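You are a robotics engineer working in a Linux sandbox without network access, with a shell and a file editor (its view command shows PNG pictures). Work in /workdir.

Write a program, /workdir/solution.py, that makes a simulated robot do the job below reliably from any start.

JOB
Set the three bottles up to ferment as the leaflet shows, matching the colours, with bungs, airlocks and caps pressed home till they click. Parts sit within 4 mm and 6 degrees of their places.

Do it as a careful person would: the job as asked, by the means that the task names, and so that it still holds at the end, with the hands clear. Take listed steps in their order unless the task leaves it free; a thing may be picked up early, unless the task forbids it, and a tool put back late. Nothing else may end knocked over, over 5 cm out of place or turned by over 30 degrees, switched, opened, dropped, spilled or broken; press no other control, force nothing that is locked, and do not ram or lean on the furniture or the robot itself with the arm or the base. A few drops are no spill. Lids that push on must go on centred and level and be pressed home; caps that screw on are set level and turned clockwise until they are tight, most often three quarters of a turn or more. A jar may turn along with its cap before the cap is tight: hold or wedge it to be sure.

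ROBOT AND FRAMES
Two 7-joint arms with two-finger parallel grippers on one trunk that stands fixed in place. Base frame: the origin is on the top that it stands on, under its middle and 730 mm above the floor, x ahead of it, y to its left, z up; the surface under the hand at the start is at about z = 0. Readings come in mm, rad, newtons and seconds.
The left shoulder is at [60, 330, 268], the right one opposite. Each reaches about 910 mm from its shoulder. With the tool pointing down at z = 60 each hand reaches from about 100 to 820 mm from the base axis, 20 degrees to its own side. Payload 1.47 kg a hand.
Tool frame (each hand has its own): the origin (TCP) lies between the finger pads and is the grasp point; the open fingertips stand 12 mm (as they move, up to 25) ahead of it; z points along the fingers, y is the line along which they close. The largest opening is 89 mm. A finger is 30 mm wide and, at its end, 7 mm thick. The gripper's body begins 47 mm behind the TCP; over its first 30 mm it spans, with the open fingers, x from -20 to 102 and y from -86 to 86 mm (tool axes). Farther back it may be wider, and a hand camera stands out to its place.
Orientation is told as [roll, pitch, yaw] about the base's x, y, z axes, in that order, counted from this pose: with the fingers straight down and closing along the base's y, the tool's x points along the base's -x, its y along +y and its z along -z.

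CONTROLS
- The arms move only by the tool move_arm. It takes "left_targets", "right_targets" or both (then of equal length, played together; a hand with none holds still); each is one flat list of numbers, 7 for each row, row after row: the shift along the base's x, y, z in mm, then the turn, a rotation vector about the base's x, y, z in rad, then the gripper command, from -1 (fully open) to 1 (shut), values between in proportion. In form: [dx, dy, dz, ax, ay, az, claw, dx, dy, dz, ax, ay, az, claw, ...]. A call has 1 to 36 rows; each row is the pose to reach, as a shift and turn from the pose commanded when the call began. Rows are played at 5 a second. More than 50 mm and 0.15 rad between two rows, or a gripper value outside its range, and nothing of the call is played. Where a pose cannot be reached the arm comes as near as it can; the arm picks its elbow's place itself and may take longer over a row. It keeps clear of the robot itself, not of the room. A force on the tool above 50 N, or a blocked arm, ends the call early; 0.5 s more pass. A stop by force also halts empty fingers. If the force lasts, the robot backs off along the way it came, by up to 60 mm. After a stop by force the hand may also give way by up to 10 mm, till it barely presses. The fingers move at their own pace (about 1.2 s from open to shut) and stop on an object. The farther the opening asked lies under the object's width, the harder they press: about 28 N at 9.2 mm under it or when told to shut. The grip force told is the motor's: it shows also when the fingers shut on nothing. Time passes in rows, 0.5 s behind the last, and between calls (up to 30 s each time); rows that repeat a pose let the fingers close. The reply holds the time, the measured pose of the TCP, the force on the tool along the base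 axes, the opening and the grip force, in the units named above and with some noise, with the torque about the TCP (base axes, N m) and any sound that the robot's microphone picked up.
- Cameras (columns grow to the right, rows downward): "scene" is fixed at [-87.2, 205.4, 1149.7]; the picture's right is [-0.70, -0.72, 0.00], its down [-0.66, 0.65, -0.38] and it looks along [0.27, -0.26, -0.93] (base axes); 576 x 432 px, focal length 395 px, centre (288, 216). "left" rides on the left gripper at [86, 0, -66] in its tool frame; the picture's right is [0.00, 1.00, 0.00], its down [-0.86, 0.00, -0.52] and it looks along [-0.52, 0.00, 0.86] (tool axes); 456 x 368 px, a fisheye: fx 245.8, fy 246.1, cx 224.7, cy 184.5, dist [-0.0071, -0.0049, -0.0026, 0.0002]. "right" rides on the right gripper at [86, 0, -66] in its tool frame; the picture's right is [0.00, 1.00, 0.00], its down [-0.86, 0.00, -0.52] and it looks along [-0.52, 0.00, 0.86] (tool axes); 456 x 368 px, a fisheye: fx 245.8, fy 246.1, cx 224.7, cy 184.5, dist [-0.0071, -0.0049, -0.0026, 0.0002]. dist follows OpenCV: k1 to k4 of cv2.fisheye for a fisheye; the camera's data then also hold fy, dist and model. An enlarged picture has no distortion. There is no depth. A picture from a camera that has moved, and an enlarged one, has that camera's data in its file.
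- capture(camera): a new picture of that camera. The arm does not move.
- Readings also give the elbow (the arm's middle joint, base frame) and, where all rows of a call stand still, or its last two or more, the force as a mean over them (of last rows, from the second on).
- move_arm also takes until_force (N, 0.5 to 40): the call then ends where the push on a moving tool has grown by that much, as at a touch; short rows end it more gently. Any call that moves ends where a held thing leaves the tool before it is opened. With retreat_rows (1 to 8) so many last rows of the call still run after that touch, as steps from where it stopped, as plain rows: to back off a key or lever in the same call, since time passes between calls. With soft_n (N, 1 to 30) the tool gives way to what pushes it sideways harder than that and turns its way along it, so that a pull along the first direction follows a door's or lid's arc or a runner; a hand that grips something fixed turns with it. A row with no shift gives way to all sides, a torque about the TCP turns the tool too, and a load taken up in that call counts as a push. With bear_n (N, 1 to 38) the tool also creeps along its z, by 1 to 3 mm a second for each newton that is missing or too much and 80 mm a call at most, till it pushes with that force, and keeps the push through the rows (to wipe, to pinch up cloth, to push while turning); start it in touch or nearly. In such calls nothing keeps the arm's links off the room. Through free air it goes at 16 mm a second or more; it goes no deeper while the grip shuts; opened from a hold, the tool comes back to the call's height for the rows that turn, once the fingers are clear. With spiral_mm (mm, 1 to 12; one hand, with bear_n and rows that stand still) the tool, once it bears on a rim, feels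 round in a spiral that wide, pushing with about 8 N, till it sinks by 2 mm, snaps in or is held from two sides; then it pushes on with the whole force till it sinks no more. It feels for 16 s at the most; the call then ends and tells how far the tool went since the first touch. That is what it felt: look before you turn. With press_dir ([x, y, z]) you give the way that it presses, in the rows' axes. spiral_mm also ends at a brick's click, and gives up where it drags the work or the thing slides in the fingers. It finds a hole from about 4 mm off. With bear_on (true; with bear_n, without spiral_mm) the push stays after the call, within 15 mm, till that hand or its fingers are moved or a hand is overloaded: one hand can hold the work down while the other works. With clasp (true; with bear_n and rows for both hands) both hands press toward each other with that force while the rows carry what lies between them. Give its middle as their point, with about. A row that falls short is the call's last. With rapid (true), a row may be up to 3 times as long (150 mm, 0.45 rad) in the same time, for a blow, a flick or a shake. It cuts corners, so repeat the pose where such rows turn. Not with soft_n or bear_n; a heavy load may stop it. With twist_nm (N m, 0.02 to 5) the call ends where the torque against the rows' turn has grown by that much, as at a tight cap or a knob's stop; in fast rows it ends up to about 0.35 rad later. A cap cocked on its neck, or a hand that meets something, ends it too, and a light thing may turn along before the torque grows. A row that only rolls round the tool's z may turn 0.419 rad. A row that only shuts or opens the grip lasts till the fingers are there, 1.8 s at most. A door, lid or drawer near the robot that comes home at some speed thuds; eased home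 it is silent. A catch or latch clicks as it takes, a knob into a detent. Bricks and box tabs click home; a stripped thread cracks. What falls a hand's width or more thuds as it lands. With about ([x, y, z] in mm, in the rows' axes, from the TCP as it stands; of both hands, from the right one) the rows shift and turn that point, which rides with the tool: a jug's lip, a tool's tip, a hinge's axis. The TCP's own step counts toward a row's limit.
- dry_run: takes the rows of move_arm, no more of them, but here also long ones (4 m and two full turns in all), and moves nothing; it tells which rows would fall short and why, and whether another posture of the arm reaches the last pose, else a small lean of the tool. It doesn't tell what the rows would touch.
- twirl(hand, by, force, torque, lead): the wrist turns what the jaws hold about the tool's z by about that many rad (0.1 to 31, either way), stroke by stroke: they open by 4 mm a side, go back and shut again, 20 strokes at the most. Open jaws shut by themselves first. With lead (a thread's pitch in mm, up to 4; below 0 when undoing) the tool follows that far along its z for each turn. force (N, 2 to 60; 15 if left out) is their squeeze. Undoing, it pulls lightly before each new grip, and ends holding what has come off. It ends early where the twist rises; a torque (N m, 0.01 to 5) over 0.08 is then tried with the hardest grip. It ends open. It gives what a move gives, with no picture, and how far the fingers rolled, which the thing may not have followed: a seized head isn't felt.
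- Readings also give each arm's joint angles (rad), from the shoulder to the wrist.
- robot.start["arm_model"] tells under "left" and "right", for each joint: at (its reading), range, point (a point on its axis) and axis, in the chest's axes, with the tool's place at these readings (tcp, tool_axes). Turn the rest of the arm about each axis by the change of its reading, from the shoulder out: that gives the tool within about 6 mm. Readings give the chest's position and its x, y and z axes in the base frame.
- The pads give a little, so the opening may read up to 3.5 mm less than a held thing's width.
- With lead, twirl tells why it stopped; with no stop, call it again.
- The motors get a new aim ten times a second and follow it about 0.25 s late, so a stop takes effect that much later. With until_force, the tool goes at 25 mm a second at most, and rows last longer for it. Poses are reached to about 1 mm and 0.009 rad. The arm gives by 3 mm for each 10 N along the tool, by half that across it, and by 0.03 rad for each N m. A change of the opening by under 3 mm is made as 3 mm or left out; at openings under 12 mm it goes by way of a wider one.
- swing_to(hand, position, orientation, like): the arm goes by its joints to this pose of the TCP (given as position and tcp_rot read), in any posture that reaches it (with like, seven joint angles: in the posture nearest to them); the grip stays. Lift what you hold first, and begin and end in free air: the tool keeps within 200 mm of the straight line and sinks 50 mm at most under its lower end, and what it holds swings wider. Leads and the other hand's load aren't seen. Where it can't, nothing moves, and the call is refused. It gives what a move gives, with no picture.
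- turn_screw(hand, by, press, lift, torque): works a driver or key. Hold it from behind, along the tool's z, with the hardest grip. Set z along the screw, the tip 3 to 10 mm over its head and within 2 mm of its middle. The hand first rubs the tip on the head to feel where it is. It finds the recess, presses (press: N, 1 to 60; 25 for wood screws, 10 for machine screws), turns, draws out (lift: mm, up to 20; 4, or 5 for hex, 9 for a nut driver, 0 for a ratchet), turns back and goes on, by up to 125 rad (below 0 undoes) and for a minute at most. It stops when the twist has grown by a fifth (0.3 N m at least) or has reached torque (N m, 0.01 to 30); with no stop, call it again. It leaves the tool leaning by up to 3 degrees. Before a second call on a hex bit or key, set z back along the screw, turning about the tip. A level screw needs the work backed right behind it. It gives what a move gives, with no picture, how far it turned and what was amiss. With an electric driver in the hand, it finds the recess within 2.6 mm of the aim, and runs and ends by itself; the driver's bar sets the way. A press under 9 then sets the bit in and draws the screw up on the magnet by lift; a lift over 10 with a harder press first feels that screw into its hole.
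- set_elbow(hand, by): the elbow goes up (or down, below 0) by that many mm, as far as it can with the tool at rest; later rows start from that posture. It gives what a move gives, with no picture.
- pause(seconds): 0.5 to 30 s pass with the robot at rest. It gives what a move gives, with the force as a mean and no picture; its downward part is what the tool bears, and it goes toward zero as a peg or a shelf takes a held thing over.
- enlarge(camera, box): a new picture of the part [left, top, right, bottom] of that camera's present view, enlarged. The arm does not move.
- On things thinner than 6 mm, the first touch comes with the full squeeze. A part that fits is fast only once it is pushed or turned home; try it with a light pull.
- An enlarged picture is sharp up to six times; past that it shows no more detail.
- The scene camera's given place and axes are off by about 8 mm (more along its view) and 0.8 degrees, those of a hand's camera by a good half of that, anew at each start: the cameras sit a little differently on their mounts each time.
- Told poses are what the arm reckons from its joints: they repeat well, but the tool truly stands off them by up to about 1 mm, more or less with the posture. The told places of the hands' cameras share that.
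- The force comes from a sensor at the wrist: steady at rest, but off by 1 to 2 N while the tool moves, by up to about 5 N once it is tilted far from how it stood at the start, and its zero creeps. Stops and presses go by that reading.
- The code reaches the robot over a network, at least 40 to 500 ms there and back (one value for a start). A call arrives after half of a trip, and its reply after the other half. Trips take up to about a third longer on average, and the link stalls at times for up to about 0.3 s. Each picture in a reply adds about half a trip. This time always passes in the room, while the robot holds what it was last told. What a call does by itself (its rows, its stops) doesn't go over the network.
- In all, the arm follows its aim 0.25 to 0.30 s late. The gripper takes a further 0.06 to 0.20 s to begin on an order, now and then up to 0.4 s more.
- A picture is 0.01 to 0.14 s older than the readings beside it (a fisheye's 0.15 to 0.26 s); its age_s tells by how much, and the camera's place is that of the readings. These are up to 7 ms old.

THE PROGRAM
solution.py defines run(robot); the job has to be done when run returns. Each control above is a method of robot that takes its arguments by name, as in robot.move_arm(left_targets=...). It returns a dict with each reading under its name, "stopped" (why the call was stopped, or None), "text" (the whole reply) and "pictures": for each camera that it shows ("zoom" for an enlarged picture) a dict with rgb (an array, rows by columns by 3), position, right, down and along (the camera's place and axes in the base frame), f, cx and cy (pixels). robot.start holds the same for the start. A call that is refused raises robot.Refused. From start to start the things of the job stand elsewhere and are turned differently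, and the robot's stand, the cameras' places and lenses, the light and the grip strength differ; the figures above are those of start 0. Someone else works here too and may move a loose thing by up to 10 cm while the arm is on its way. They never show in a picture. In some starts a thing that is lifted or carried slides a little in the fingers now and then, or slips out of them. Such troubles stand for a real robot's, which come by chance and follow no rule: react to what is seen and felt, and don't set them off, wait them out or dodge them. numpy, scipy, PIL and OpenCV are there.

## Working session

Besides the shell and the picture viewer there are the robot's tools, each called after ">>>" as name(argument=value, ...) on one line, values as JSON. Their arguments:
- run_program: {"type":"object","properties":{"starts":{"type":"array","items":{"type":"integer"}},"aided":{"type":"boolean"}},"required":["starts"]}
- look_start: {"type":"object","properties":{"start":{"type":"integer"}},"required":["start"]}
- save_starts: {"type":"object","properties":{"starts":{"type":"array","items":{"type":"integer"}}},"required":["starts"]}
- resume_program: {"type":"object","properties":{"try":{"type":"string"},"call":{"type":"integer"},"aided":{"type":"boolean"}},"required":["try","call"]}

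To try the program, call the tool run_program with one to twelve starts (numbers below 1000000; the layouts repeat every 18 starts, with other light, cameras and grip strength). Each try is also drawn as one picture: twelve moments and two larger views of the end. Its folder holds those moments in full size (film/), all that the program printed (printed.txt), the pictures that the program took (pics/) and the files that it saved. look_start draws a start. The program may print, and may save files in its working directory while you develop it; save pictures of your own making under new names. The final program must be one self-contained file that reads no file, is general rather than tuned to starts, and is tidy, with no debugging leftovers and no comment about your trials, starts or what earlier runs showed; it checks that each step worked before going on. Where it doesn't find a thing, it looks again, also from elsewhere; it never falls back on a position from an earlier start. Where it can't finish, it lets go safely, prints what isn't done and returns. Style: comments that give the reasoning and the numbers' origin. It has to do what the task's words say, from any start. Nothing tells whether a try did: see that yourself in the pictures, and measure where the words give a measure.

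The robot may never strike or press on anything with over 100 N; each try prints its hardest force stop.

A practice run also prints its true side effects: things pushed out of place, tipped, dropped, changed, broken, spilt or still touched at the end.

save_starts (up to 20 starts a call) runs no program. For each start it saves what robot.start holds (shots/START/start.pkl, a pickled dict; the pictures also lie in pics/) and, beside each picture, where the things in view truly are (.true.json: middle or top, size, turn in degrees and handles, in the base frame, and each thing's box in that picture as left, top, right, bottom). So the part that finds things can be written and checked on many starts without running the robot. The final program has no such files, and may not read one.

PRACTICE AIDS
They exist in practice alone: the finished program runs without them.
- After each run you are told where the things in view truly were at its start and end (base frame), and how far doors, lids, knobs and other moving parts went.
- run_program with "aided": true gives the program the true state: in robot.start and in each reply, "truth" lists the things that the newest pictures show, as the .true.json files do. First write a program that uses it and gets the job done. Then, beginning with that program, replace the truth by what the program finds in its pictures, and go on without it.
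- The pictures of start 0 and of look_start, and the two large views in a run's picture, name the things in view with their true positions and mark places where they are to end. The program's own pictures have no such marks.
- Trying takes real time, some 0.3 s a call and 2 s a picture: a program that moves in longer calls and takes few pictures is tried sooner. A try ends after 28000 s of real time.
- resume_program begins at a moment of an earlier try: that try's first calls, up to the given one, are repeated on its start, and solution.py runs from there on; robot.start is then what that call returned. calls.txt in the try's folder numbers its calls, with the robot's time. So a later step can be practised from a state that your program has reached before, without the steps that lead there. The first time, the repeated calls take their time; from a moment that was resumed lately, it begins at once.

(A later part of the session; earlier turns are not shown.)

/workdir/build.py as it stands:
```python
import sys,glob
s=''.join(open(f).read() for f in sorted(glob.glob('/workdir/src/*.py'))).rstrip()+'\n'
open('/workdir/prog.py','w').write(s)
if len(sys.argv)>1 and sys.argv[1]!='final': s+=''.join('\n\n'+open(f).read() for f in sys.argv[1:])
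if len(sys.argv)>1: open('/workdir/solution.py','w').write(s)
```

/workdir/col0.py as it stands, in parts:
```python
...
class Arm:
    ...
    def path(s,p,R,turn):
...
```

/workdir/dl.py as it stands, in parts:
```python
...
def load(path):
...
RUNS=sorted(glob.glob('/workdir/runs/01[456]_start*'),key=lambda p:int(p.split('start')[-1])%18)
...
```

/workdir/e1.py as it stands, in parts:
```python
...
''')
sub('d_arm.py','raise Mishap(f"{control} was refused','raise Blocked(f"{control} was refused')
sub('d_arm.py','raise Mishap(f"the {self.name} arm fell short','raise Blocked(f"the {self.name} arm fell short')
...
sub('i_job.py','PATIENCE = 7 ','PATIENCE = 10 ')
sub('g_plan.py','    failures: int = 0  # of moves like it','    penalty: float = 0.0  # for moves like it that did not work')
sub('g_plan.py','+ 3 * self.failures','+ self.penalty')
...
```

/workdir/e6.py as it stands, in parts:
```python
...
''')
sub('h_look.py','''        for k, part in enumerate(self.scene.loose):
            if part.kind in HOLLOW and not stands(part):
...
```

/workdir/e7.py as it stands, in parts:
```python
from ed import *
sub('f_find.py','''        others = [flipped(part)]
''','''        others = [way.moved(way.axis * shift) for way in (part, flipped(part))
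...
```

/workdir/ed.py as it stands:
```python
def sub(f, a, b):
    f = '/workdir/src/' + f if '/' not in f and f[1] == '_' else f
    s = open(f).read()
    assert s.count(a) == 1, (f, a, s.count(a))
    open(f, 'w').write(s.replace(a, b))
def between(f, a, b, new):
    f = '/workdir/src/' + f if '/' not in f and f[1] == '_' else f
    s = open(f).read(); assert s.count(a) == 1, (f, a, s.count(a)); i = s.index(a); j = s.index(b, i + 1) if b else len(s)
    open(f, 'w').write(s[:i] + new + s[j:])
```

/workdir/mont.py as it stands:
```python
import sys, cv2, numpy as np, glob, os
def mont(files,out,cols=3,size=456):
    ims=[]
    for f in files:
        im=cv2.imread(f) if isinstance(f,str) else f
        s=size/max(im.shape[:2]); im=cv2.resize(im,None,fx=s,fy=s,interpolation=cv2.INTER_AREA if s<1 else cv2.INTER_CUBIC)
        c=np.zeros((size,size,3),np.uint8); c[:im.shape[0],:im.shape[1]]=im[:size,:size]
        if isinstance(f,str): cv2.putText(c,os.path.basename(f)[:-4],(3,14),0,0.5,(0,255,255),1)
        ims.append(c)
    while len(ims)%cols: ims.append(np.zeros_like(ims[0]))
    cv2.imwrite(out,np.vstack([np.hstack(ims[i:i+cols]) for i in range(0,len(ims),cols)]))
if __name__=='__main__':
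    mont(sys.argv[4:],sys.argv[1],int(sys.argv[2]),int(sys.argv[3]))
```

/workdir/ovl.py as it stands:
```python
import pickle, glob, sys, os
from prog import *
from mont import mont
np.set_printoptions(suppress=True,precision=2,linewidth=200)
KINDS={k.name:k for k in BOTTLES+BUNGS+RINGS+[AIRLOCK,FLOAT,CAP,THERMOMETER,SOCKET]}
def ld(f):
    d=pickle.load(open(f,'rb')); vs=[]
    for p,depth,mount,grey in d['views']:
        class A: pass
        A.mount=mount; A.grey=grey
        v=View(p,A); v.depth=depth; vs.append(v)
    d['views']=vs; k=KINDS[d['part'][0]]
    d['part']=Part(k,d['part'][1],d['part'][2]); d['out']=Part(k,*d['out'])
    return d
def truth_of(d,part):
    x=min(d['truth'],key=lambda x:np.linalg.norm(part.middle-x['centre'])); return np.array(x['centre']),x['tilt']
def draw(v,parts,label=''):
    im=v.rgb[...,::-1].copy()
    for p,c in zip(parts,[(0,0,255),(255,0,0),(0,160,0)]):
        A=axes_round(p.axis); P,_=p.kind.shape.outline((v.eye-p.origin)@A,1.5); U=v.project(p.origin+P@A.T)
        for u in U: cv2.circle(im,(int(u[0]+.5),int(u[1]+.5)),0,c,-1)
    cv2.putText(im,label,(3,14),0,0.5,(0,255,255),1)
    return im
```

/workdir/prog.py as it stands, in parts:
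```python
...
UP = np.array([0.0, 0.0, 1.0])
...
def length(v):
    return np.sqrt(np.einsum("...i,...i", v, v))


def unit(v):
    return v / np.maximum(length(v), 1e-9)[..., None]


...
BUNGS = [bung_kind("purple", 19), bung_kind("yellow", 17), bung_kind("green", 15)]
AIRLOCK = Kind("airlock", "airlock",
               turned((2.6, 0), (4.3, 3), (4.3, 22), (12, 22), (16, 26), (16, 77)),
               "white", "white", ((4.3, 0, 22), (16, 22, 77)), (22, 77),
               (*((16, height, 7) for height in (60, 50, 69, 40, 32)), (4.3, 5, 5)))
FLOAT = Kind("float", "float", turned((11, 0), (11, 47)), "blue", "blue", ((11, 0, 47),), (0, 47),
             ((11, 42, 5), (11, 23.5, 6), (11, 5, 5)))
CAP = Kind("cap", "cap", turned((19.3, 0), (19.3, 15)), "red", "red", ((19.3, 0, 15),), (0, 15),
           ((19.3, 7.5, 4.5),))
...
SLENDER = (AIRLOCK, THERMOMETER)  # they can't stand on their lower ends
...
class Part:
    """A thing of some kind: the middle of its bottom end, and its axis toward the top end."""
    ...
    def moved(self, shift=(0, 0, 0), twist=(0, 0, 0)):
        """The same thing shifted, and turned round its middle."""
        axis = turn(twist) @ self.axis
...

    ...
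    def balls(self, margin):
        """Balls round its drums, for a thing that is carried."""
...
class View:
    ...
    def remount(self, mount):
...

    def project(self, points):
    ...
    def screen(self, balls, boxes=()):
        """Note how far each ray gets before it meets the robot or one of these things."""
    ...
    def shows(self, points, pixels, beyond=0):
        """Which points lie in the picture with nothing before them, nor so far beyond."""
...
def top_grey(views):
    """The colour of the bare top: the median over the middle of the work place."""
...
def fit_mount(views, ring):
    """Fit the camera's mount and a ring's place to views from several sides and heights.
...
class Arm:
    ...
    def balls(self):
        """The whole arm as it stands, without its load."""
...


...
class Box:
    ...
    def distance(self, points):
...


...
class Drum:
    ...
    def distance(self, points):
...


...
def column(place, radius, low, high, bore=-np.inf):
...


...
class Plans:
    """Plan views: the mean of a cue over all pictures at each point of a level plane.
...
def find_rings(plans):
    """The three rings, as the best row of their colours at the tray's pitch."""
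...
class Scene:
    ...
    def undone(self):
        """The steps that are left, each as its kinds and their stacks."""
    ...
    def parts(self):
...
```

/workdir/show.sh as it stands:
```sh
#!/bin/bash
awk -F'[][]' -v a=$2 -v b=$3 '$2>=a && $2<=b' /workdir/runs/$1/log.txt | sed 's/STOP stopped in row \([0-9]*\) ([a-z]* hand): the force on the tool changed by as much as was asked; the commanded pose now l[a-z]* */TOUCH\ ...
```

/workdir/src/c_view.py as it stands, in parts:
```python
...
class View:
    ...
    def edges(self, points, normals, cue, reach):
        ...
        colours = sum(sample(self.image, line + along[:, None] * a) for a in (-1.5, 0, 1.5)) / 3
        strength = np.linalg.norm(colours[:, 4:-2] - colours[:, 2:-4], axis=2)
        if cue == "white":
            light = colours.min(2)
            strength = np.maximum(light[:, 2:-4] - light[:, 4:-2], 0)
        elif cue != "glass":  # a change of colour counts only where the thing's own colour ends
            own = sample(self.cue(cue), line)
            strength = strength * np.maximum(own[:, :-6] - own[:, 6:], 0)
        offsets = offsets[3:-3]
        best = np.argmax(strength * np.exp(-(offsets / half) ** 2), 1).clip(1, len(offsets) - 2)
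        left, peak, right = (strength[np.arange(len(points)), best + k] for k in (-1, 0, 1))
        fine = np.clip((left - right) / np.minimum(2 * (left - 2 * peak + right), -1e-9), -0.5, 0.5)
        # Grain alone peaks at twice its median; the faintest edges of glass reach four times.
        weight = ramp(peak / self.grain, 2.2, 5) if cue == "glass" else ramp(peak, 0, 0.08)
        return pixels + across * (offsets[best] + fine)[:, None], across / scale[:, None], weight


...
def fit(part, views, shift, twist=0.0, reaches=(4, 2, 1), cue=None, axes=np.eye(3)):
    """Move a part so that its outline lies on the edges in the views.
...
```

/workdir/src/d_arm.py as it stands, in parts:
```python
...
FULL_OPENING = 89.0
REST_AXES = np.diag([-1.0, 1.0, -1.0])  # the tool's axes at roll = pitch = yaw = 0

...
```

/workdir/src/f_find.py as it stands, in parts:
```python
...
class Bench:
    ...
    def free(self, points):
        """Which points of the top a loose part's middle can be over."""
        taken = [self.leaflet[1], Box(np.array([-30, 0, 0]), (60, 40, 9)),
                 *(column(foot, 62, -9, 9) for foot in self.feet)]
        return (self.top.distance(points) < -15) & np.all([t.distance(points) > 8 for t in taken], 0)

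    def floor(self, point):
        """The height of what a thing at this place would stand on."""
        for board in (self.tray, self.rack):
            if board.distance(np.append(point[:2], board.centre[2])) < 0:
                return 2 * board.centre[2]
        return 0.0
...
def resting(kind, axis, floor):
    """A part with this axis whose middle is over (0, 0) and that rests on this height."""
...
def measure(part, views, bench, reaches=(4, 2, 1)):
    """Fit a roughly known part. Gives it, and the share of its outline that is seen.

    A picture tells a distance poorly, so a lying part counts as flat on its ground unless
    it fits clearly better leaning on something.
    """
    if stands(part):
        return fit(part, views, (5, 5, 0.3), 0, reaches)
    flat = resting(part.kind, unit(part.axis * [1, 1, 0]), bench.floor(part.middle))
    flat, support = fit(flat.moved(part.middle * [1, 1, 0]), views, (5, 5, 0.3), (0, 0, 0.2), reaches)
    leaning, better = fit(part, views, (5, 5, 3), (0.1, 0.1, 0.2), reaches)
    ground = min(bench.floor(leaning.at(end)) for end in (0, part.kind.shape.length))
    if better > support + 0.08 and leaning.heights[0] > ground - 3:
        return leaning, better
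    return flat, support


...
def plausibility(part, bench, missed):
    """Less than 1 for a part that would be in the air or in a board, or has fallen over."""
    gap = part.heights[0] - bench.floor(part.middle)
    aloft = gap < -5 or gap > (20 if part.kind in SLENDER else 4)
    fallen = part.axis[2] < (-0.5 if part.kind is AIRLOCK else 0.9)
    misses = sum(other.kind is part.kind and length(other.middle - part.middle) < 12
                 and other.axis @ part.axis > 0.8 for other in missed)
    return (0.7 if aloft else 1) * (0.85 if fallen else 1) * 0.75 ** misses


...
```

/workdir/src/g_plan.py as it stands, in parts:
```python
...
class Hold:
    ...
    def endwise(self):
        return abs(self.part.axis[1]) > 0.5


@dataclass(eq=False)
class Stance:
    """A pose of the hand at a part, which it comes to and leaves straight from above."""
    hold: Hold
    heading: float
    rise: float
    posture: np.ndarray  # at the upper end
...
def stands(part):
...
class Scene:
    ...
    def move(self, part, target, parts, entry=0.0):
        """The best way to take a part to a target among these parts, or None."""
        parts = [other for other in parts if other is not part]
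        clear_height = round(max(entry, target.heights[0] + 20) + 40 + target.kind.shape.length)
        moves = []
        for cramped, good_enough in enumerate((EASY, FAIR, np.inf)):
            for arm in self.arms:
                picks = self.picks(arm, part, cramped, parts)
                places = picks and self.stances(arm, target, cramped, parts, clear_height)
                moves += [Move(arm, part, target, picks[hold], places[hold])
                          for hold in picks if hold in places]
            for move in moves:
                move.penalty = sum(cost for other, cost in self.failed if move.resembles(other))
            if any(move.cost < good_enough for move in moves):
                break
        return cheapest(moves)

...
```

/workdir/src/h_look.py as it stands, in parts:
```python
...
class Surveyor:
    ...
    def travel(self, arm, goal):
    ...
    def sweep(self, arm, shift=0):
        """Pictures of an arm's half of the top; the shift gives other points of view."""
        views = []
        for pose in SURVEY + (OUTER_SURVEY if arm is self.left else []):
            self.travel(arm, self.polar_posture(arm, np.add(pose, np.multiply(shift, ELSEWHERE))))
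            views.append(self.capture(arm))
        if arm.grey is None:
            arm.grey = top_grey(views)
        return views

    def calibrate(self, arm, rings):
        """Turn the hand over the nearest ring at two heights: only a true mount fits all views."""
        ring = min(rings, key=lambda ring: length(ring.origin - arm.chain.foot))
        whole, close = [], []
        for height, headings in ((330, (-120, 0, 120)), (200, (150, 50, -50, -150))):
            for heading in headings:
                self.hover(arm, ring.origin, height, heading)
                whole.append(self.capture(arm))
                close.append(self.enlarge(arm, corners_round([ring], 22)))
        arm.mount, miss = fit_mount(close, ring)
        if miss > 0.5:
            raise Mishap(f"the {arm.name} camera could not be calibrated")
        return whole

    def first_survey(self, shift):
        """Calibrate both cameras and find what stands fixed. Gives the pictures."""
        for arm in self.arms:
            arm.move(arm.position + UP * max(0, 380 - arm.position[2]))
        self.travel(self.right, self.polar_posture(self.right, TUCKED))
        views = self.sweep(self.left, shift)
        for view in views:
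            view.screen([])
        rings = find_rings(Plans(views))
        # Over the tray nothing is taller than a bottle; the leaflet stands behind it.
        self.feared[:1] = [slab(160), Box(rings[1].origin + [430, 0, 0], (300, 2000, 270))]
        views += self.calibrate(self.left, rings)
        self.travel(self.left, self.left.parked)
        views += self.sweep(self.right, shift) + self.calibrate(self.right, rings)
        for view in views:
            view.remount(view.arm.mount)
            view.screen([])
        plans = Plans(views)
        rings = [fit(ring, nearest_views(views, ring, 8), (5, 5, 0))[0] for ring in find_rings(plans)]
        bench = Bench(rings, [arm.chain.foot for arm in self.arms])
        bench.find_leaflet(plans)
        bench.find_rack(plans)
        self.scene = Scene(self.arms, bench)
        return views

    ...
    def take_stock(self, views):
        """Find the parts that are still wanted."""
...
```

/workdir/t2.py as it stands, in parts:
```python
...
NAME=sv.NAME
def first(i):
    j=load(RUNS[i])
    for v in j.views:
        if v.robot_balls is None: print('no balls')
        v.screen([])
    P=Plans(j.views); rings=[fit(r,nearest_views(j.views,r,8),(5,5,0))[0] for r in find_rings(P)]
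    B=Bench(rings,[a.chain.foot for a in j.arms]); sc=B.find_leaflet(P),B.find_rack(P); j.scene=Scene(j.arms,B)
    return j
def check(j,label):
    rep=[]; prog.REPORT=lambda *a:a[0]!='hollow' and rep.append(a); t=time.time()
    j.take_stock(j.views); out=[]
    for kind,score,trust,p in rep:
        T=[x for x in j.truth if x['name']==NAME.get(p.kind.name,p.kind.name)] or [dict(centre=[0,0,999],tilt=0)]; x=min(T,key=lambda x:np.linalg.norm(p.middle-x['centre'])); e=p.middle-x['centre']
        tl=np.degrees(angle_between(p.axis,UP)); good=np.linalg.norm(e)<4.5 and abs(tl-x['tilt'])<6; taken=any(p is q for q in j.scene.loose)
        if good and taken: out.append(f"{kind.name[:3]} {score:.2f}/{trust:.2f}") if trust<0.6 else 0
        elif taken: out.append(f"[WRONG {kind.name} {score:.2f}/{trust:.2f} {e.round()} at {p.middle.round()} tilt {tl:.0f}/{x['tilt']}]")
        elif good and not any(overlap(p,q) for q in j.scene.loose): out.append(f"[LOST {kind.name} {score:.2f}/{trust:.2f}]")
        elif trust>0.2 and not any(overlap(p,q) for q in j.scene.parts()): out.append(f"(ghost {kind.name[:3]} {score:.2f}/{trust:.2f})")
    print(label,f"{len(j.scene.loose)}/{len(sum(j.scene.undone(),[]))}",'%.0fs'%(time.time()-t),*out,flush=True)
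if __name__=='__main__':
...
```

```bash
cd /workdir; export OMP_NUM_THREADS=1; cat > t23.py <<'EOF'
# replay saved fits: support and error against the truth, by kind of use
from ovl import *
import collections
R=collections.defaultdict(list)
for f in sorted(sum((glob.glob(f'runs/{r}/ov/*{sys.argv[1]}*.pkl') for r in sys.argv[2:]),[])):
    d=ld(f)
    if not d['truth'] or f.endswith('_b.pkl'): continue
    out,s=fit(d['part'],d['views'],*d['a'],**d['k']); e=out.middle-truth_of(d,d['part'])[0]
    if np.linalg.norm(d['part'].middle-truth_of(d,d['part'])[0])>8: continue
    R[os.path.basename(f)[:-4].split('_',1)[1]].append((s,np.linalg.norm(e[:2]),f.split('/')[1][9:]+':'+os.path.basename(f).split('_')[0]))
for k,v in sorted(R.items()):
    S,E=np.array([r[:2] for r in v]).T
    print(k,len(v),'sup',np.percentile(S,[0,5,25,50]),'err',np.percentile(E,[50,75,95,100]),' '.join(f"{n}:{s:.2f}/{e:.1f}" for s,e,n in sorted(v)[:4]),'|',' '.join(f"{n}:{s:.2f}/{e:.1f}" for s,e,n in sorted(v,key=lambda r:-r[1])[:3]))
EOF
python3 t23.py airlock '02[0-4]*' 2>&1 | cut -c1-300
python3 - <<'EOF'
from ed import *
sub('c_view.py','''        offsets = offsets[3:-3]
        best = np.argmax(strength * np.exp(-(offsets / half) ** 2), 1).clip(1, len(offsets) - 2)
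''','''        offsets = offsets[3:-3]
        appeal = strength * np.exp(-(offsets / half) ** 2)
        if cue == "white":  # a clear wall has two edges, and the outer one may be the fainter
            crest = strength >= cv2.dilate(strength, np.ones((1, 3), np.uint8))
            appeal = np.minimum(strength, 0.05) * crest * np.exp(-(offsets / half - 0.6) ** 2)
        best = appeal.argmax(1).clip(1, len(offsets) - 2)
''')
EOF
python3 build.py; python3 t23.py airlock '02[0-4]*' 2>&1 | cut -c1-300
```

```text
e_load_airlock 121 sup [0.47 0.65 0.76 0.84] err [0.83 1.29 1.95 2.52] 200:121:0.47/0.8 200:118:0.50/0.4 312:386:0.52/1.8 300:817:0.56/2.0 | 200:460:0.65/2.5 200:482:0.89/2.4 312:388:0.70/2.4
e_seat_airlock 117 sup [0.   0.66 0.79 0.85] err [0.81 1.16 1.66 1.96] 301:881:0.00/0.8 300:1083:0.35/0.5 300:1085:0.48/0.4 306:634:0.59/1.5 | 314:448:0.80/2.0 314:473:0.77/1.9 314:446:0.85/1.8
fetch_airlock 49 sup [0.44 0.74 0.9  0.97] err [0.96 1.32 1.92 2.36] 312:269:0.44/2.3 205:668:0.57/2.0 205:118:0.74/1.7 200:393:0.74/0.5 | 300:808:0.99/2.4 312:269:0.44/2.3 205:668:0.57/2.0
placed_airlock 30 sup [0.34 0.42 0.62 0.76] err [1.2  1.57 2.28 3.23] 0:348:0.34/1.2 314:373:0.39/3.2 300:791:0.46/0.7 0:377:0.50/2.5 | 314:373:0.39/3.2 0:377:0.50/2.5 312:395:0.79/2.0
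review_airlock 3 sup [0.47 0.47 0.47 0.47] err [2.45 2.87 3.21 3.29] 301:419:0.47/3.3 312:267:0.47/2.5 301:578:0.51/1.1 | 301:419:0.47/3.3 312:267:0.47/2.5 301:578:0.51/1.1
e_load_airlock 121 sup [0.47 0.65 0.76 0.84] err [0.83 1.29 1.95 2.52] 200:121:0.47/0.8 200:118:0.50/0.4 312:386:0.52/1.8 300:817:0.56/2.0 | 200:460:0.65/2.5 200:482:0.89/2.4 312:388:0.70/2.4
e_seat_airlock 117 sup [0.   0.61 0.75 0.82] err [0.81 1.21 1.76 3.72] 301:881:0.00/0.8 300:1083:0.22/1.7 205:881:0.43/2.3 300:1085:0.46/0.5 | 205:883:0.61/3.7 205:881:0.43/2.3 314:448:0.72/1.9
fetch_airlock 49 sup [0.62 0.73 0.9  0.95] err [0.96 1.29 1.64 2.37] 205:668:0.62/0.7 312:269:0.66/1.2 215:539:0.72/1.0 205:118:0.73/1.7 | 300:808:0.96/2.4 205:118:0.73/1.7 306:475:0.98/1.7
placed_airlock 30 sup [0.24 0.31 0.41 0.58] err [1.18 1.59 2.65 4.92] 0:348:0.24/1.1 0:377:0.29/2.0 309:413:0.32/1.1 300:675:0.33/2.7 | 314:373:0.41/4.9 300:675:0.33/2.7 309:416:0.40/2.6
review_airlock 3 sup [0.48 0.49 0.53 0.57] err [1.6  2.   2.33 2.41] 312:267:0.48/2.4 301:578:0.57/0.3 301:419:0.70/1.6 | 312:267:0.48/2.4 301:419:0.70/1.6 301:578:0.57/0.3
```

```bash
cd /workdir; export OMP_NUM_THREADS=1; ./show.sh 024_start301 859 945 | head -60; ls runs/024_start301/ov | grep -E "^88" | grep jpg
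```

```text
[859] R move [ 0. 0. 66.7] at [213.3 -76.4 101.2] w=48.1 g=0.1 F=[0.1, -0.1, -0.1] 
[859] == set_down 6s None
[859] == put_aside 14s None
[859] == next_move 3s left cap [219.5 -94.9 20. ] -> 1 [390.3 -0.5 239.5] cost 16.7 head/tilt [array([-73., -38.]), array([-30., 52.])] contact 7.5 hc 0.0
[861] R swing to [213.8 -76.3 101.4] at [213.4 -76.9 101.4] w=48.1 g=0.0 F=[0.4, -0.9, -0.7] 
[862] R swing to [ 327.4 -273.8 290.7] at [ 327.2 -273.8 291.3] w=48.1 g=0.1 F=[0.7, -1.1, -1.0] 
[863] R swing to [ 264.7 -473.4 480. ] at [ 264.8 -473.4 480.9] w=48.1 g=0.0 F=[0.5, -1.2, -0.9] 
[864] L swing to [451.2 448.6 410.2] at [450.3 449.6 410. ] w=47.7 g=0.0 F=[-0.4, 1.4, 0.7] 
[865] L swing to [451.9 136.1 370.1] at [451.1 136.5 370.4] w=47.7 g=0.0 F=[-0.2, 1.2, 0.7] 
[866] L swing to [ 223. -106.3 330. ] at [ 223.5 -105.3 329.7] w=47.7 g=0.0 F=[-0.2, 1.1, 0.9] 
[867] L swing to [ 223. -106.3 126.6] at [ 223.5 -105.8 126.6] w=47.7 g=0.0 F=[-0.2, 1.0, 0.8] 
[869] FIT review cap sup 0.05 d=[2. 1.3 0. ] dang=0.4 o=[219.3 -86.3 19.3] tilt=90.0 | vs dust cap [-15.5 -5.5 -0.7] tilt 90
[869] FIT review cap sup 0.04 d=[ 0.7 -0.4 -0.4] dang=0.6 o=[218. -88.1 19.7] tilt=90.6 | vs dust cap [-16.8 -7.3 -0.4] tilt 90
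[870] FIT review cap sup 0.03 d=[2.1 1.5 0. ] dang=0.5 o=[219.4 -86.2 19.3] tilt=90.0 | vs dust cap [-15.4 -5.4 -0.7] tilt 90
[870] FIT review cap sup 0.82 d=[16.2 8.8 -2.6] dang=6.7 o=[234.3 -78.7 17.6] tilt=91.9 | vs dust cap [-1.3 1.9 -2.7] tilt 90
[871] L move [ 15. 8. -51.7] rot 6.7 at [238. -98. 74.7] w=47.7 g=0.1 F=[-0.3, 1.0, 0.7] 
[872] FIT fetch cap sup 0.81 d=[ 0.9 -1.4 0.1] dang=5.6 o=[234.5 -80.3 19.4] tilt=90.0 | vs dust cap [-0.4 0.5 -0.6] tilt 90
[872] FIT fetch cap sup 0.80 d=[ 1. -1.8 2.3] dang=6.1 o=[234.5 -80.7 19.8] tilt=91.5 | vs dust cap [-0.3 0.1 -0.4] tilt 90
[872] HOLLOW cap [236.6 -87.5 19.4] [ 0.3 -1. -0. ] 0.023
[872] FIT fetch cap sup 0.89 d=[ 0. -0.4 -0.1] dang=2.0 o=[234.2 -80.7 19.2] tilt=90.0 | vs dust cap [-0.4 0.1 -0.8] tilt 90
[872] FIT fetch cap sup 0.88 d=[-0. -0.3 -0.4] dang=2.5 o=[234.2 -80.6 19.2] tilt=91.5 | vs dust cap [-0.4 0.2 -1. ] tilt 90
[873] L move [ 2.3 -0.9 2.3] rot 7.8 at [240.4 -99.8 77.2] w=47.7 g=0.1 F=[-0.4, 1.1, 0.7] 
[874] L move [ 0. 0. -42.4] uf=6 at [240.2 -99.6 34.7] w=47.7 g=0.1 F=[-0.3, 1.0, 0.8] 
[875] L move [0. 0. 0.] at [240.1 -99.6 34.7] w=38.9 g=25.2 F=[-0.3, 1.1, 1.0] 
[876] L move [ 0. 0. 91.9] at [240.3 -98.7 126.9] w=38.9 g=25.2 F=[-0.2, 1.0, 0.7] 
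[877] FIT measure_load cap sup 0.86 d=[-0.1 -0.3 0.5] dang=0.0 o=[234. -80.3 111.9] tilt=90.1 | vs dust cap [-0.7 0.6 -0.2] tilt 90
[877] FIT measure_load cap sup 0.85 d=[ 0.1 -1.1 0.7] dang=0.1 o=[234.2 -81.1 112.1] tilt=90.0 | vs dust cap [-0.5 -0.2 0.1] tilt 90
[877] == fetch 18s True
[878] L swing to [240.6 -98.8 330. ] at [240.8 -98.8 330.4] w=38.9 g=25.4 F=[0.0, 1.2, 0.2] 
[879] L swing to [376.9 7.2 332.3] at [376.9 7.3 332.2] w=38.9 g=25.0 F=[-0.3, 1.1, 0.4] 
[880] L move [0. 0. 0.] at [377.2 7.1 332.4] w=38.9 g=25.0 F=[-0.1, 1.5, 0.4] 
[881] FIT measure_load cap sup 0.81 d=[ 0.1 -0.3 0.5] dang=0.0 o=[390.2 -1. 313.4] tilt=0.1 | vs dust cap [ 0.3 0. -0.1] tilt 1
[881] FIT measure_load cap sup 0.83 d=[ 0.1 -0.3 1.2] dang=0.1 o=[390.2 -0.9 314.1] tilt=0.1 | vs dust cap [0.2 0.1 0.6] tilt 1
[881] FIT measure_seat airlock sup 0.00 d=[0. 0. 0.] dang=0.0 o=[390.3 -0.5 162. ] tilt=0.0 | vs airlock [-0.7 -0.5 -0.5] tilt 0
[881] MISHAP in insert the airlock is not where it was
[882] L move [0. 0. 0.] at [377.2 7.1 332.4] w=38.9 g=24.9 F=[-0.2, 1.3, 0.3] 
[883] L swing to [377. 6.6 332.3] at [376.7 5.6 332.5] w=38.9 g=25.6 F=[-0.1, 1.4, 0.5] 
[884] L swing to [ 223. -106.3 126.6] at [ 222.9 -106.6 126.9] w=38.9 g=25.0 F=[-0.3, 1.5, 0.3] 
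[885] L swing to [ 223. -106.3 126.6] at [ 223.4 -106.4 127.1] w=38.9 g=25.1 F=[-0.3, 1.1, 0.4] 
[886] L move [ 17.2 7.8 -57.5] rot 1.4 uf=4 at [240.3 -98.2 69.3] w=38.9 g=25.2 F=[0.0, 1.1, 0.7] 
[887] L move [ 0.4 -0.4 -38.8] uf=4 at [240.1 -98.6 34.7] w=38.9 g=25.2 F=[-0.3, 1.5, 1.3] TOUCH10 
[889] L move [ 0. 0. 91.9] at [240.7 -98.8 126.5] w=47.7 g=0.1 F=[-0.3, 1.1, 0.7] 
[889] == set_down 7s None
[891] == recover 16s None
[892] L swing to [217.8 -80.8 360. ] at [217.2 -80.6 359.7] w=88.4 g=0.1 F=[-0.1, 1.7, 0.3] 
[895] L swing to [375.2 117.5 370. ] at [374.8 117.8 369.5] w=88.4 g=0.2 F=[-0.2, 1.4, 0.3] 
[898] L swing to [439.2 303.4 370. ] at [439.3 303.6 369.5] w=88.4 g=0.0 F=[0.0, 1.4, 0.2] 
[901] L swing to [430.1 336.4 370. ] at [430. 336.6 370. ] w=88.4 g=0.0 F=[-0.2, 1.4, 0.4] 
[904] L swing to [383.7 150.6 370. ] at [384.1 150.8 369.7] w=88.4 g=0.1 F=[-0.2, 1.6, 0.2] 
[907] L swing to [231.1 -20.6 370. ] at [230.5 -20.6 369.4] w=88.4 g=0.0 F=[-0.4, 1.4, 0.4] 
[910] L swing to [429.1 220.6 369.4] at [429.8 222.3 369.9] w=88.4 g=0.2 F=[0.1, 1.5, 0.2] 
[911] L swing to [385.9 525.7 370. ] at [386.2 524.9 370.3] w=88.4 g=0.0 F=[0.0, 1.3, 0.1] 
[914] L swing to [317.2 596.1 370. ] at [317. 596.2 370.3] w=88.4 g=0.1 F=[-0.4, 1.2, 0.4] 
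[917] L swing to [250.1 659.1 450. ] at [250. 659.5 450.1] w=88.4 g=0.1 F=[-0.2, 1.2, 0.1] 
[918] R swing to [ 373.2 -331.7 440.1] at [ 373.7 -330.9 440. ] w=88.4 g=0.0 F=[0.6, -0.4, -0.9] 
[919] R swing to [ 370.9 -117.5 400.1] at [ 370.9 -118.6 400.2] w=88.4 g=0.0 F=[0.5, -0.9, -1.3] 
[920] R swing to [217.6 80.8 360. ] at [217.4 80.2 359.6] w=88.4 g=0.0 F=[0.6, -1.4, -1.8] 
[923] R swing to [ 374.9 -117.5 370. ] at [ 374.8 -117. 369.8] w=88.4 g=0.0 F=[0.7, -1.4, -2.1] 
[926] R swing to [ 439. -303.5 370. ] at [ 439. -303.6 369.7] w=88.4 g=0.1 F=[0.9, -0.8, -2.2] 
[929] R swing to [ 429.8 -336.5 370. ] at [ 429.9 -336.5 370.2] w=88.4 g=0.1 F=[-0.2, -1.1, -1.1] 
881_e_load_cap.jpg
881_e_load_cap_b.jpg
881_e_seat_airlock.jpg
```

```bash
cd /workdir; export OMP_NUM_THREADS=1; python3 mont.py v.png 3 456 runs/024_start301/ov/881_e_seat_airlock.jpg $(ls runs/023_start300/ov/1083_e_seat_airlock.jpg runs/020_start0/ov/348_placed_airlock.jpg runs/024_start314/ov/373_placed_airlock.jpg runs/020_start0/ov/377_placed_airlock.jpg runs/024_start309/ov/413_placed_airlock.jpg)
```

```text
(no output)
```

View /workdir/v.png

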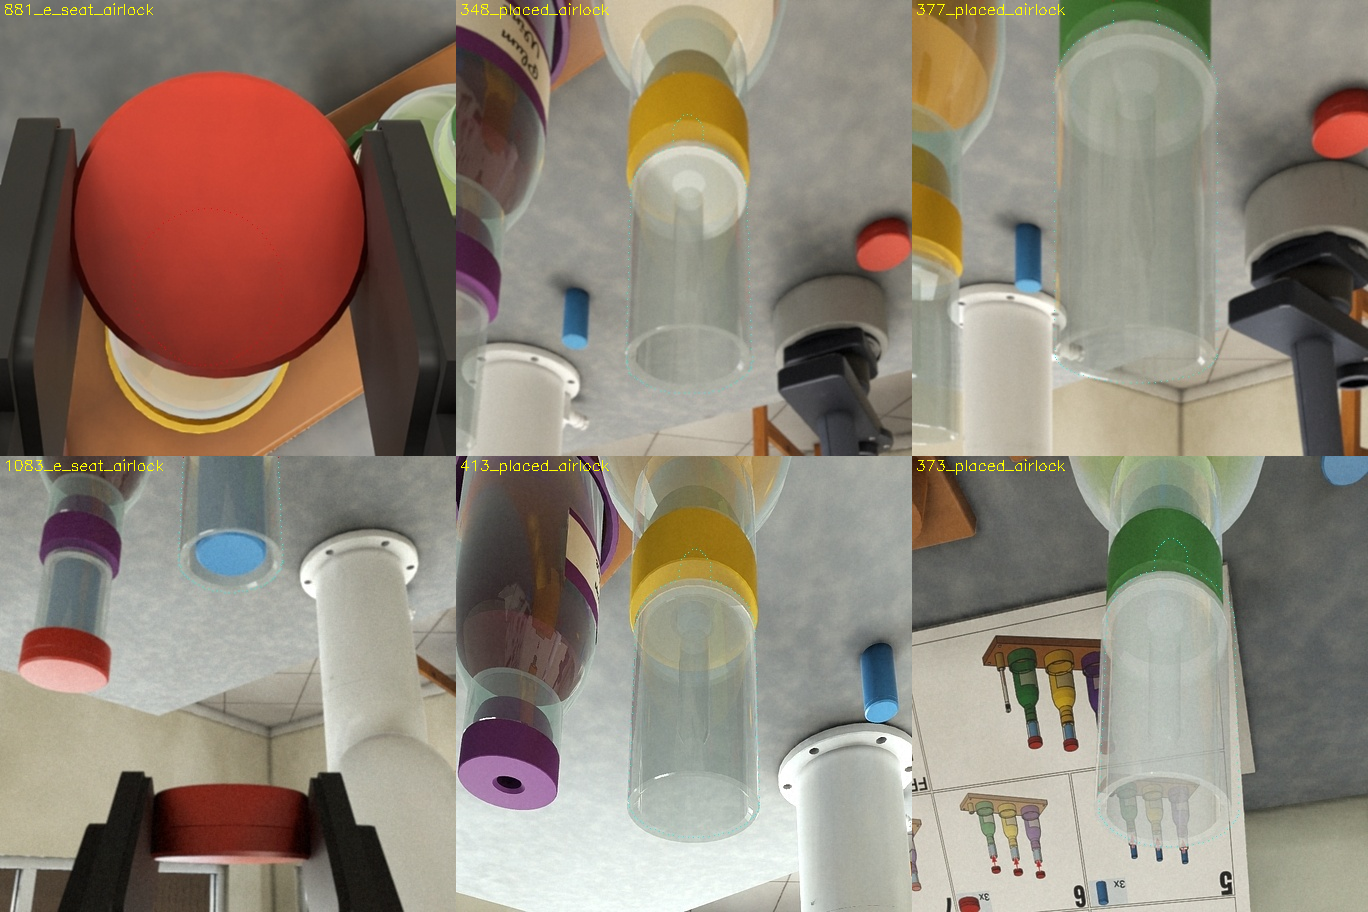

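```bash
cd /workdir; export OMP_NUM_THREADS=1; cat > t24.py <<'EOF'
import re,glob,collections
R=collections.defaultdict(list)
for f in glob.glob('runs/02[0-4]*/log.txt'):
    cur=None
    for l in open(f):
        m=re.search(r'next_move \d+s \w+ (.*?) \[.*-> (\w+) .*array\(\[.*?\]\), array\(\[\s*(\S+),\s*(\S+)\]\)',l)
        if m: cur=(m[1].split()[-1],round(float(m[4]))) if m[2]!='None' else None; sups=[]
        m=re.search(r'FIT measure_seat .*? sup (\S+)',l)
        if m and cur:
            sups.append(float(m[1]))
            if len(sups)==1: R[cur].append(sups)
for k,v in sorted(R.items()): print(k,len(v),min(s[0] for s in v),min(s[-1] for s in v))
EOF
python3 t24.py
python3 - <<'EOF'
from ed import *
sub('c_view.py','''        if cue == "white":  # a clear wall''','''        if cue == "clear":  # a clear wall''')
sub('c_view.py','''        if cue == "white":
            light''','''        if cue in ("white", "clear"):
            light''')
EOF
python3 build.py; sed -i 's/out,s=fit(d\[.part.\],d\[.views.\],\*d\[.a.\],\*\*d\[.k.\])/out,s=fit(d["part"],d["views"],*d["a"][:3],cue=os.environ["CUE"]) if "CUE" in os.environ else fit(d["part"],d["views"],*d["a"],**d["k"])/' t23.py; for c in white glass; do CUE=$c python3 t23.py seat_airlock '02[0-4]*' 2>&1 | cut -c1-300; CUE=$c python3 t23.py placed_airlock '02[0-4]*' 2>&1 | cut -c1-300; done
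```

```text
('airlock', -60) 8 0.97 0.86
('airlock', -45) 21 0.74 0.77
('airlock', 60) 3 1.0 0.98
('bottle', -15) 4 0.46 0.45
('bottle', 0) 28 0.55 0.56
('bottle', 15) 1 0.93 0.91
('bung', -45) 1 0.75 0.84
('bung', -30) 2 0.88 0.82
('bung', -15) 3 0.87 0.88
('bung', 0) 19 0.78 0.88
('bung', 15) 5 0.92 0.93
('bung', 30) 2 1.0 0.95
('bung', 60) 1 1.0 0.99
('cap', -38) 1 0.35 0.67
('cap', -30) 5 0.59 0.66
('cap', -15) 4 0.83 0.78
('cap', 0) 16 0.78 0.68
('cap', 30) 1 1.0 1.0
('cap', 52) 1 0.0 0.0
('float', -30) 2 0.81 0.78
('float', -15) 8 0.75 0.66
('float', 0) 17 0.74 0.71
('thermometer', -38) 1 0.96 0.89
('thermometer', -15) 8 0.79 0.78
e_seat_airlock 117 sup [0.   0.66 0.79 0.85] err [0.81 1.16 1.66 1.96] 301:881:0.00/0.8 300:1083:0.35/0.5 300:1085:0.48/0.4 306:634:0.59/1.5 | 314:448:0.80/2.0 314:473:0.77/1.9 314:446:0.85/1.8
placed_airlock 30 sup [0.34 0.42 0.62 0.76] err [1.2  1.57 2.28 3.23] 0:348:0.34/1.2 314:373:0.39/3.2 300:791:0.46/0.7 0:377:0.50/2.5 | 314:373:0.39/3.2 0:377:0.50/2.5 312:395:0.79/2.0
e_seat_airlock 117 sup [0.   0.71 0.81 0.88] err [0.82 1.22 1.79 2.51] 301:881:0.00/0.8 300:1083:0.55/2.5 300:1085:0.60/1.2 306:565:0.69/1.2 | 300:1083:0.55/2.5 314:448:0.82/2.1 314:537:0.82/2.0
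placed_airlock 30 sup [0.4  0.52 0.67 0.76] err [1.34 1.8  2.94 3.62] 314:373:0.40/3.5 0:348:0.50/3.6 300:791:0.55/2.2 306:490:0.57/1.7 | 0:348:0.50/3.6 314:373:0.40/3.5 300:791:0.55/2.2
```

```bash
cd /workdir; export OMP_NUM_THREADS=1; python3 - <<'EOF'
from ed import *
sub('f_find.py','''    if stands(part):
        return fit(part, views, (5, 5, 0.3), 0, reaches)
    flat = resting(part.kind, unit(part.axis * [1, 1, 0]), bench.floor(part.middle))
    flat, support = fit(flat.moved(part.middle * [1, 1, 0]), views, (5, 5, 0.3), (0, 0, 0.2), reaches)
    leaning, better = fit(part, views, (5, 5, 3), (0.1, 0.1, 0.2), reaches)
''','''    cue = "clear" if part.kind is AIRLOCK else None  # on bare ground, its outermost edge counts
    if stands(part):
        return fit(part, views, (5, 5, 0.3), 0, reaches, cue)
    flat = resting(part.kind, unit(part.axis * [1, 1, 0]), bench.floor(part.middle))
    flat = flat.moved(part.middle * [1, 1, 0])
    flat, support = fit(flat, views, (5, 5, 0.3), (0, 0, 0.2), reaches, cue)
    leaning, better = fit(part, views, (5, 5, 3), (0.1, 0.1, 0.2), reaches, cue)
''')
sub('f_find.py','''        """Which points of the top a loose part's middle can be over."""
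        taken = [self.leaflet[1], Box(np.array([-30, 0, 0]), (60, 40, 9)),
                 *(column(foot, 62, -9, 9) for foot in self.feet)]
        return (self.top.distance(points) < -15) & np.all([t.distance(points) > 8 for t in taken], 0)
''','''        """Which points of the top a loose part's middle can be over.

        Behind the arms' white feet nothing can be seen or reached.
        """
        taken = [self.leaflet[1], Box(np.array([-30, 0, 0]), (60, 40, 9)),
                 *(column(foot, 62, -9, 9) for foot in self.feet),
                 *(Box(foot - [100, 0, 0], (100, 75, 9)) for foot in self.feet)]
        clear = np.all([thing.distance(points) > 8 for thing in taken], 0)
        return clear & (self.top.distance(points) < -15)
''')
sub('f_find.py','''    aloft = gap < -5 or gap > (20 if part.kind in SLENDER else 4)
''','''    aloft = gap < -5 or gap > (20 if part.kind in SLENDER else 4)
    if not bench.free(part.middle * [1, 1, 0]):
        return 0
''')
sub('g_plan.py','''        return abs(self.part.axis[1]) > 0.5

''','''        return abs(self.part.axis[1]) > 0.5

    @property
    def blind(self):
        """Whether the camera is so near the part's axis that the part would hide its seat."""
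        aside = length(np.cross(CAMERA - self.part.origin, self.part.axis))
        return aside < self.part.kind.shape.radius + 5

''')
sub('g_plan.py','''                          for hold in picks if hold in places]''','''                          for hold in picks if hold in places and not (entry and hold.blind)]''')
sub('d_arm.py','''REST_AXES = ''','''CAMERA = np.array([86.0, 0.0, -66.0])   # in the tool frame
REST_AXES = ''')
EOF
python3 build.py; (python3 t2.py 024_start312:322 024_start312:450 024_start312:844 024_start309:254 024_start309:501 024_start309:550 024_start309:611 024_start301:522 024_start301:573 024_start301:944 0 1 2 3 2>&1 | cut -c1-500 > o1.txt &  python3 t2.py 4 5 6 7 8 9 10 11 12 13 14 15 16 17 2>&1 | cut -c1-500 > o2.txt; wait); cat o1.txt o2.txt
```

```text
024_start312:322 10/10 17s air 0.86/0.57 air 0.81/0.50
024_start312:450 8/8 12s air 0.81/0.59
024_start312:844 8/8 15s [WRONG thermometer 0.70/0.71 [299. -52. -12.] at [ 756. -403.   72.] tilt 0/0] air 0.80/0.51
024_start309:254 13/13 28s [WRONG purple bung 0.87/0.53 [-0.  5.  0.] at [263. 254.  15.] tilt 0/0] yel 0.88/0.53 (ghost yel 0.34/0.22) [WRONG green bung 0.87/0.41 [3. 4. 1.] at [209. 524.  15.] tilt 0/72] flo 0.80/0.53 [WRONG float 0.73/0.53 [ 2.  4. -1.] at [163. 253.  23.] tilt 0/0] [WRONG airlock 0.79/0.46 [ 1.  5. -0.] at [186.  95.  16.] tilt 90/91]
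024_start309:501 8/8 15s flo 0.81/0.54 [WRONG float 0.74/0.53 [ 2.  4. -1.] at [163. 253.  23.] tilt 0/0] [WRONG airlock 0.76/0.46 [ 3.  4. -0.] at [188.  94.  16.] tilt 90/91]
024_start309:550 8/8 16s flo 0.80/0.53 air 0.77/0.45
024_start309:611 8/8 15s flo 0.82/0.52 flo 0.75/0.58 air 0.72/0.40
024_start301:522 8/8 14s flo 0.85/0.57 [WRONG cap 0.93/0.55 [  2.  31. -18.] at [173. -13.   7.] tilt 0/90] [WRONG cap 0.92/0.53 [-0.  4. -1.] at [ 225. -224.    7.] tilt 0/0] [WRONG thermometer 0.79/0.67 [-3. -4. -0.] at [ 446. -435.   84.] tilt 0/0] air 0.84/0.47
024_start301:573 8/8 16s flo 0.83/0.57 [WRONG cap 0.91/0.52 [  3.  29. -18.] at [174. -15.   7.] tilt 0/90] the 0.83/0.60 air 0.85/0.48 (ghost air 0.48/0.37) (ghost air 0.46/0.36)
024_start301:944 2/2 6s cap 0.87/0.56 [WRONG thermometer 0.78/0.60 [-2. -4. -0.] at [ 447. -435.   84.] tilt 0/0]
0 16/16 22s cid 0.62/0.56
1 16/16 21s goo 0.61/0.56
2 16/16 23s cid 0.74/0.33
3 16/16 22s goo 0.59/0.42
4 16/16 22s plu 0.34/0.37
5 16/16 21s goo 0.60/0.57
6 16/16 20s air 0.86/0.56
7 15/16 22s cid 0.60/0.37
8 16/16 22s plu 0.39/0.50 cid 0.72/0.58
9 16/16 21s plu 0.18/0.42 goo 0.57/0.39
10 16/16 21s
11 16/16 24s cid 0.66/0.37 goo 0.61/0.35 air 0.83/0.58
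12 16/16 23s goo 0.60/0.55
13 16/16 22s air 0.84/0.56
14 16/16 22s cid 0.68/0.56
15 16/16 22s plu 0.42/0.46
16 16/16 26s plu 0.36/0.32 cid 0.68/0.52 goo 0.65/0.53 air 0.80/0.53 air 0.78/0.52
17 16/16 23s cid 0.65/0.58 goo 0.58/0.42 air 0.91/0.56
```

```bash
cd /workdir; export OMP_NUM_THREADS=1; cat > t25.py <<'EOF'
# does adding the survey pictures to the calibration make the survey truer?
from dl import *
import sv,gc
def errs(j,a):
    out=[]
    for x in j.truth:
        k={'dust cap':CAP,'airlock float':FLOAT,'purple bung':BUNGS[0],'yellow bung':BUNGS[1],'green bung':BUNGS[2]}.get(x['name'])
        if not k or x['tilt']>3: continue
        p=Part(k,np.array(x['centre'])-UP*k.shape.length/2)
        for v in a.survey:
            if np.linalg.norm((v.eye-p.middle)[:2])<330 and v.shows(p.balls(0)[:,:3],v.project(p.balls(0)[:,:3])).all():
                o,s=fit(p,[v],(5,5,0.1),0,(6,4,2,1))
                if s>0.75: out.append(np.linalg.norm((o.middle-p.middle)[:2]))
    return np.mean(out),np.max(out)
for i in map(int,sys.argv[1:]):
    j=load(RUNS[i])
    for v in j.views: v.screen([])
    rings=find_rings(Plans(j.views)); line=[]
    for a in j.arms:
        ring=min(rings,key=lambda r:length(r.origin-a.chain.foot)); m0=a.mount
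        for vs in (j.close[a.name],j.close[a.name]+a.survey):
            a.mount=np.zeros(6); m,miss=fit_mount(vs,ring)
            for v in a.survey: v.remount(m)
            line.append("%.1f/%.1f(%.2f)"%(*errs(j,a),miss))
        line.append(str((m-m0)*[1,1,1,57,57,57])+' |')
    print(i,*line,flush=True); del j; gc.collect()
EOF
(python3 t25.py 0 1 2 3 4 5 6 7 8 > o1.txt 2>&1 & python3 t25.py 9 10 11 12 13 14 15 16 17 > o2.txt 2>&1; wait); cat o1.txt o2.txt | cut -c1-220
```

```text
0 2.0/3.6(0.10) 1.3/2.3(0.25) [ 1.4   0.21  0.44  0.04 -0.45  0.64] | 1.5/2.4(0.11) 1.2/2.2(0.24) [-0.05  0.16  0.24  0.04  0.02 -0.05] |
1 2.1/3.7(0.09) 1.3/2.3(0.21) [-0.31  0.05  0.22  0.02  0.11 -0.21] | 1.7/2.4(0.09) 1.2/2.3(0.23) [-0.67 -0.08  0.03 -0.02  0.22 -0.36] |
2 1.1/2.0(0.10) 0.7/1.2(0.27) [ 0.1   0.17  0.38  0.04  0.02 -0.18] | 1.3/2.8(0.10) 0.9/1.7(0.23) [ 0.2   0.02  0.05  0.   -0.08  0.15] |
3 0.8/1.6(0.10) 0.7/1.3(0.32) [ 0.01  0.09  0.09  0.02  0.02 -0.12] | 1.1/1.7(0.08) 1.1/1.8(0.17) [-0.02 -0.07  0.11 -0.01 -0.01  0.08] |
4 2.6/4.5(0.13) 0.8/1.6(0.27) [-0.72  0.39  0.36  0.08  0.25 -0.51] | 1.7/2.8(0.08) 1.6/2.7(0.22) [ 0.88  0.05  0.08  0.01 -0.31  0.51] |
5 0.8/1.8(0.11) 1.0/1.8(0.24) [ 0.63  0.09  0.16  0.02 -0.19  0.25] | 1.6/6.4(0.08) 1.7/6.0(0.19) [-0.32  0.05  0.12  0.01  0.1  -0.15] |
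6 1.2/1.9(0.09) 1.3/2.0(0.22) [ 0.1   0.05  0.12  0.01 -0.03  0.05] | 1.7/4.9(0.09) 1.2/4.3(0.22) [-0.74 -0.01  0.13 -0.01  0.23 -0.35] |
7 1.6/2.1(0.12) 1.4/2.0(0.31) [ 0.26  0.25  0.41  0.06 -0.05 -0.05] | 1.2/2.4(0.10) 0.9/1.9(0.28) [-0.36  0.06  0.16  0.02  0.13 -0.23] |
8 1.6/2.8(0.11) 1.5/2.3(0.32) [ 1.02  0.15  0.35  0.04 -0.33  0.49] | 2.0/3.8(0.15) 1.2/1.9(0.34) [ 0.4   0.2   0.36  0.06 -0.14  0.24] |
9 1.8/3.8(0.09) 1.4/2.5(0.26) [-0.19  0.27  0.32  0.06  0.08 -0.19] | 0.9/1.6(0.10) 0.9/1.6(0.19) [-0.11 -0.    0.21  0.01  0.02  0.02] |
10 1.6/3.4(0.13) 0.7/1.6(0.30) [-0.28  0.3   0.33  0.08  0.12 -0.25] | 1.0/2.1(0.09) 1.3/2.8(0.19) [-0.4  -0.09  0.24 -0.01  0.1  -0.07] |
11 1.5/2.9(0.09) 1.3/2.4(0.27) [ 0.71  0.04  0.15  0.02 -0.24  0.39] | 0.9/1.8(0.13) 0.8/1.8(0.26) [-0.1   0.02  0.1   0.    0.03 -0.04] |
12 1.2/5.9(0.09) 1.4/6.3(0.24) [-0.2   0.03  0.05  0.01  0.07 -0.14] | 1.9/2.9(0.11) 1.4/2.1(0.22) [-0.83 -0.03  0.16  0.    0.26 -0.32] |
13 1.3/3.3(0.09) 0.9/1.7(0.25) [ 0.74  0.35  0.47  0.09 -0.2   0.16] | 1.4/2.7(0.12) 0.9/2.1(0.30) [-0.45  0.11  0.23  0.03  0.15 -0.26] |
14 1.7/3.2(0.14) 1.5/2.0(0.31) [-0.77 -0.1  -0.2  -0.03  0.22 -0.28] | 0.9/2.3(0.07) 0.9/1.5(0.18) [-0.47  0.06  0.17  0.02  0.15 -0.21] |
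15 1.7/3.1(0.14) 1.1/2.0(0.28) [ 0.79  0.17  0.36  0.04 -0.24  0.3 ] | 1.2/3.1(0.18) 1.3/2.7(0.35) [-0.53  0.35  0.17  0.09  0.17 -0.18] |
16 0.8/1.8(0.12) 0.8/1.8(0.24) [ 0.25  0.05  0.32  0.02 -0.05 -0.02] | 1.1/2.2(0.10) 0.9/2.0(0.28) [-0.6   0.08  0.15  0.02  0.2  -0.32] |
17 1.2/3.0(0.07) 0.9/1.6(0.20) [ 0.31 -0.01  0.06 -0.   -0.11  0.2 ] | 1.5/2.5(0.17) 1.6/2.9(0.33) [ 0.01 -0.31  0.41 -0.04 -0.02  0.15] |
```

```bash
cd /workdir; export OMP_NUM_THREADS=1; python3 - <<'EOF'
from ed import *
sub('h_look.py','''    def calibrate(self, arm, rings):
        """Turn the hand over the nearest ring at two heights: only a true mount fits all views."""
''','''    def calibrate(self, arm, rings, far):
        """Turn the hand over the nearest ring at two heights: only a true mount fits all views.

        Those from afar tell the camera's turn round the tool's axis, which the others cannot.
        """
''')
sub('h_look.py','''        arm.mount, miss = fit_mount(close, ring)
        if miss > 0.5:
''','''        arm.mount, miss = fit_mount(close + far, ring)
        if miss > 0.7:  # twice what a good fit leaves
''')
sub('h_look.py','''            arm.grey = top_grey(views)
        return views
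''','''            arm.grey = top_grey(views)
        for view in views:
            view.screen([])
        return views
''')
sub('h_look.py','''        for view in views:
            view.screen([])
        rings = find_rings(Plans(views))
''','''        rings = find_rings(Plans(views))
''')
sub('h_look.py','''        views += self.calibrate(self.left, rings)
        self.travel(self.left, self.left.parked)
        views += self.sweep(self.right, shift) + self.calibrate(self.right, rings)
''','''        views += self.calibrate(self.left, rings, views)
        self.travel(self.left, self.left.parked)
        far = self.sweep(self.right, shift)
        views += far + self.calibrate(self.right, rings, far)
''')
EOF
python3 - <<'EOF'
s=open('t2.py').read()
s=s.replace("""    P=Plans(j.views); rings=""","""    R0=find_rings(Plans(j.views))
    for a in j.arms:
        a.mount=np.zeros(6); a.mount,_=fit_mount(j.close[a.name]+a.survey,min(R0,key=lambda r:np.linalg.norm(r.origin-a.chain.foot)))
    for v in j.views: v.remount(v.arm.mount); v.screen([])
    P=Plans(j.views); rings=""")
s=s.replace("""    print(label,""","""    for x in j.truth:
        if x['name'] in [NAME.get(k.name,k.name) for k,_ in sum(j.scene.undone(),[])] and x['centre'][2]<100 and not any(np.linalg.norm(p.middle-x['centre'])<12 for p in j.scene.parts()): out.append(f"[MISSING {x['name']} {x['centre']} {x['tilt']}]")
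    print(label,""")
s=s.replace("j.take_stock(j.views); out=[]","j.take_stock(j.views); out=[]; j.rep=rep")
open('t2.py','w').write(s)
EOF
python3 build.py; python3 - <<'EOF' 2>&1 | cut -c1-200
from t2 import *
j=first(7); check(j,'7')
for k,s,t,p in j.rep:
    if t<0.5: print(k.name,round(s,2),round(t,2),p.middle,j.scene.bench.free(p.middle*[1,1,0]))
print(j.scene.bench.leaflet[1].centre, j.scene.bench.top.centre)
EOF
```

```text
7 15/16 24s cid 0.60/0.46 [MISSING dust cap [197.0, -361.0, 8.0] 0]
cider bottle 0.6 0.46 [165.49 127.88  75.1 ] True
cider bottle 0.28 0.13 [188.34 104.84  74.9 ] True
cider bottle 0.23 0.15 [197.45 115.96  75.12] True
cider bottle 0.21 0.07 [182.49  93.32  75.2 ] True
cider bottle 0.19 0.11 [207.12 129.98  74.79] True
cider bottle 0.17 0.1 [200.51 105.37  92.89] True
cap 0.4 0.15 [ 478.54 -281.15   19.21] True
cap 0.37 0.14 [ 483.16 -103.1    19.25] True
cap 0.34 0.16 [ 466.38 -281.03   28.2 ] True
cap 0.3 0.18 [ 492.51 -100.92   19.3 ] True
[ 664.54 -244.65    4.  ] [344.58  -0.19   0.  ]
```

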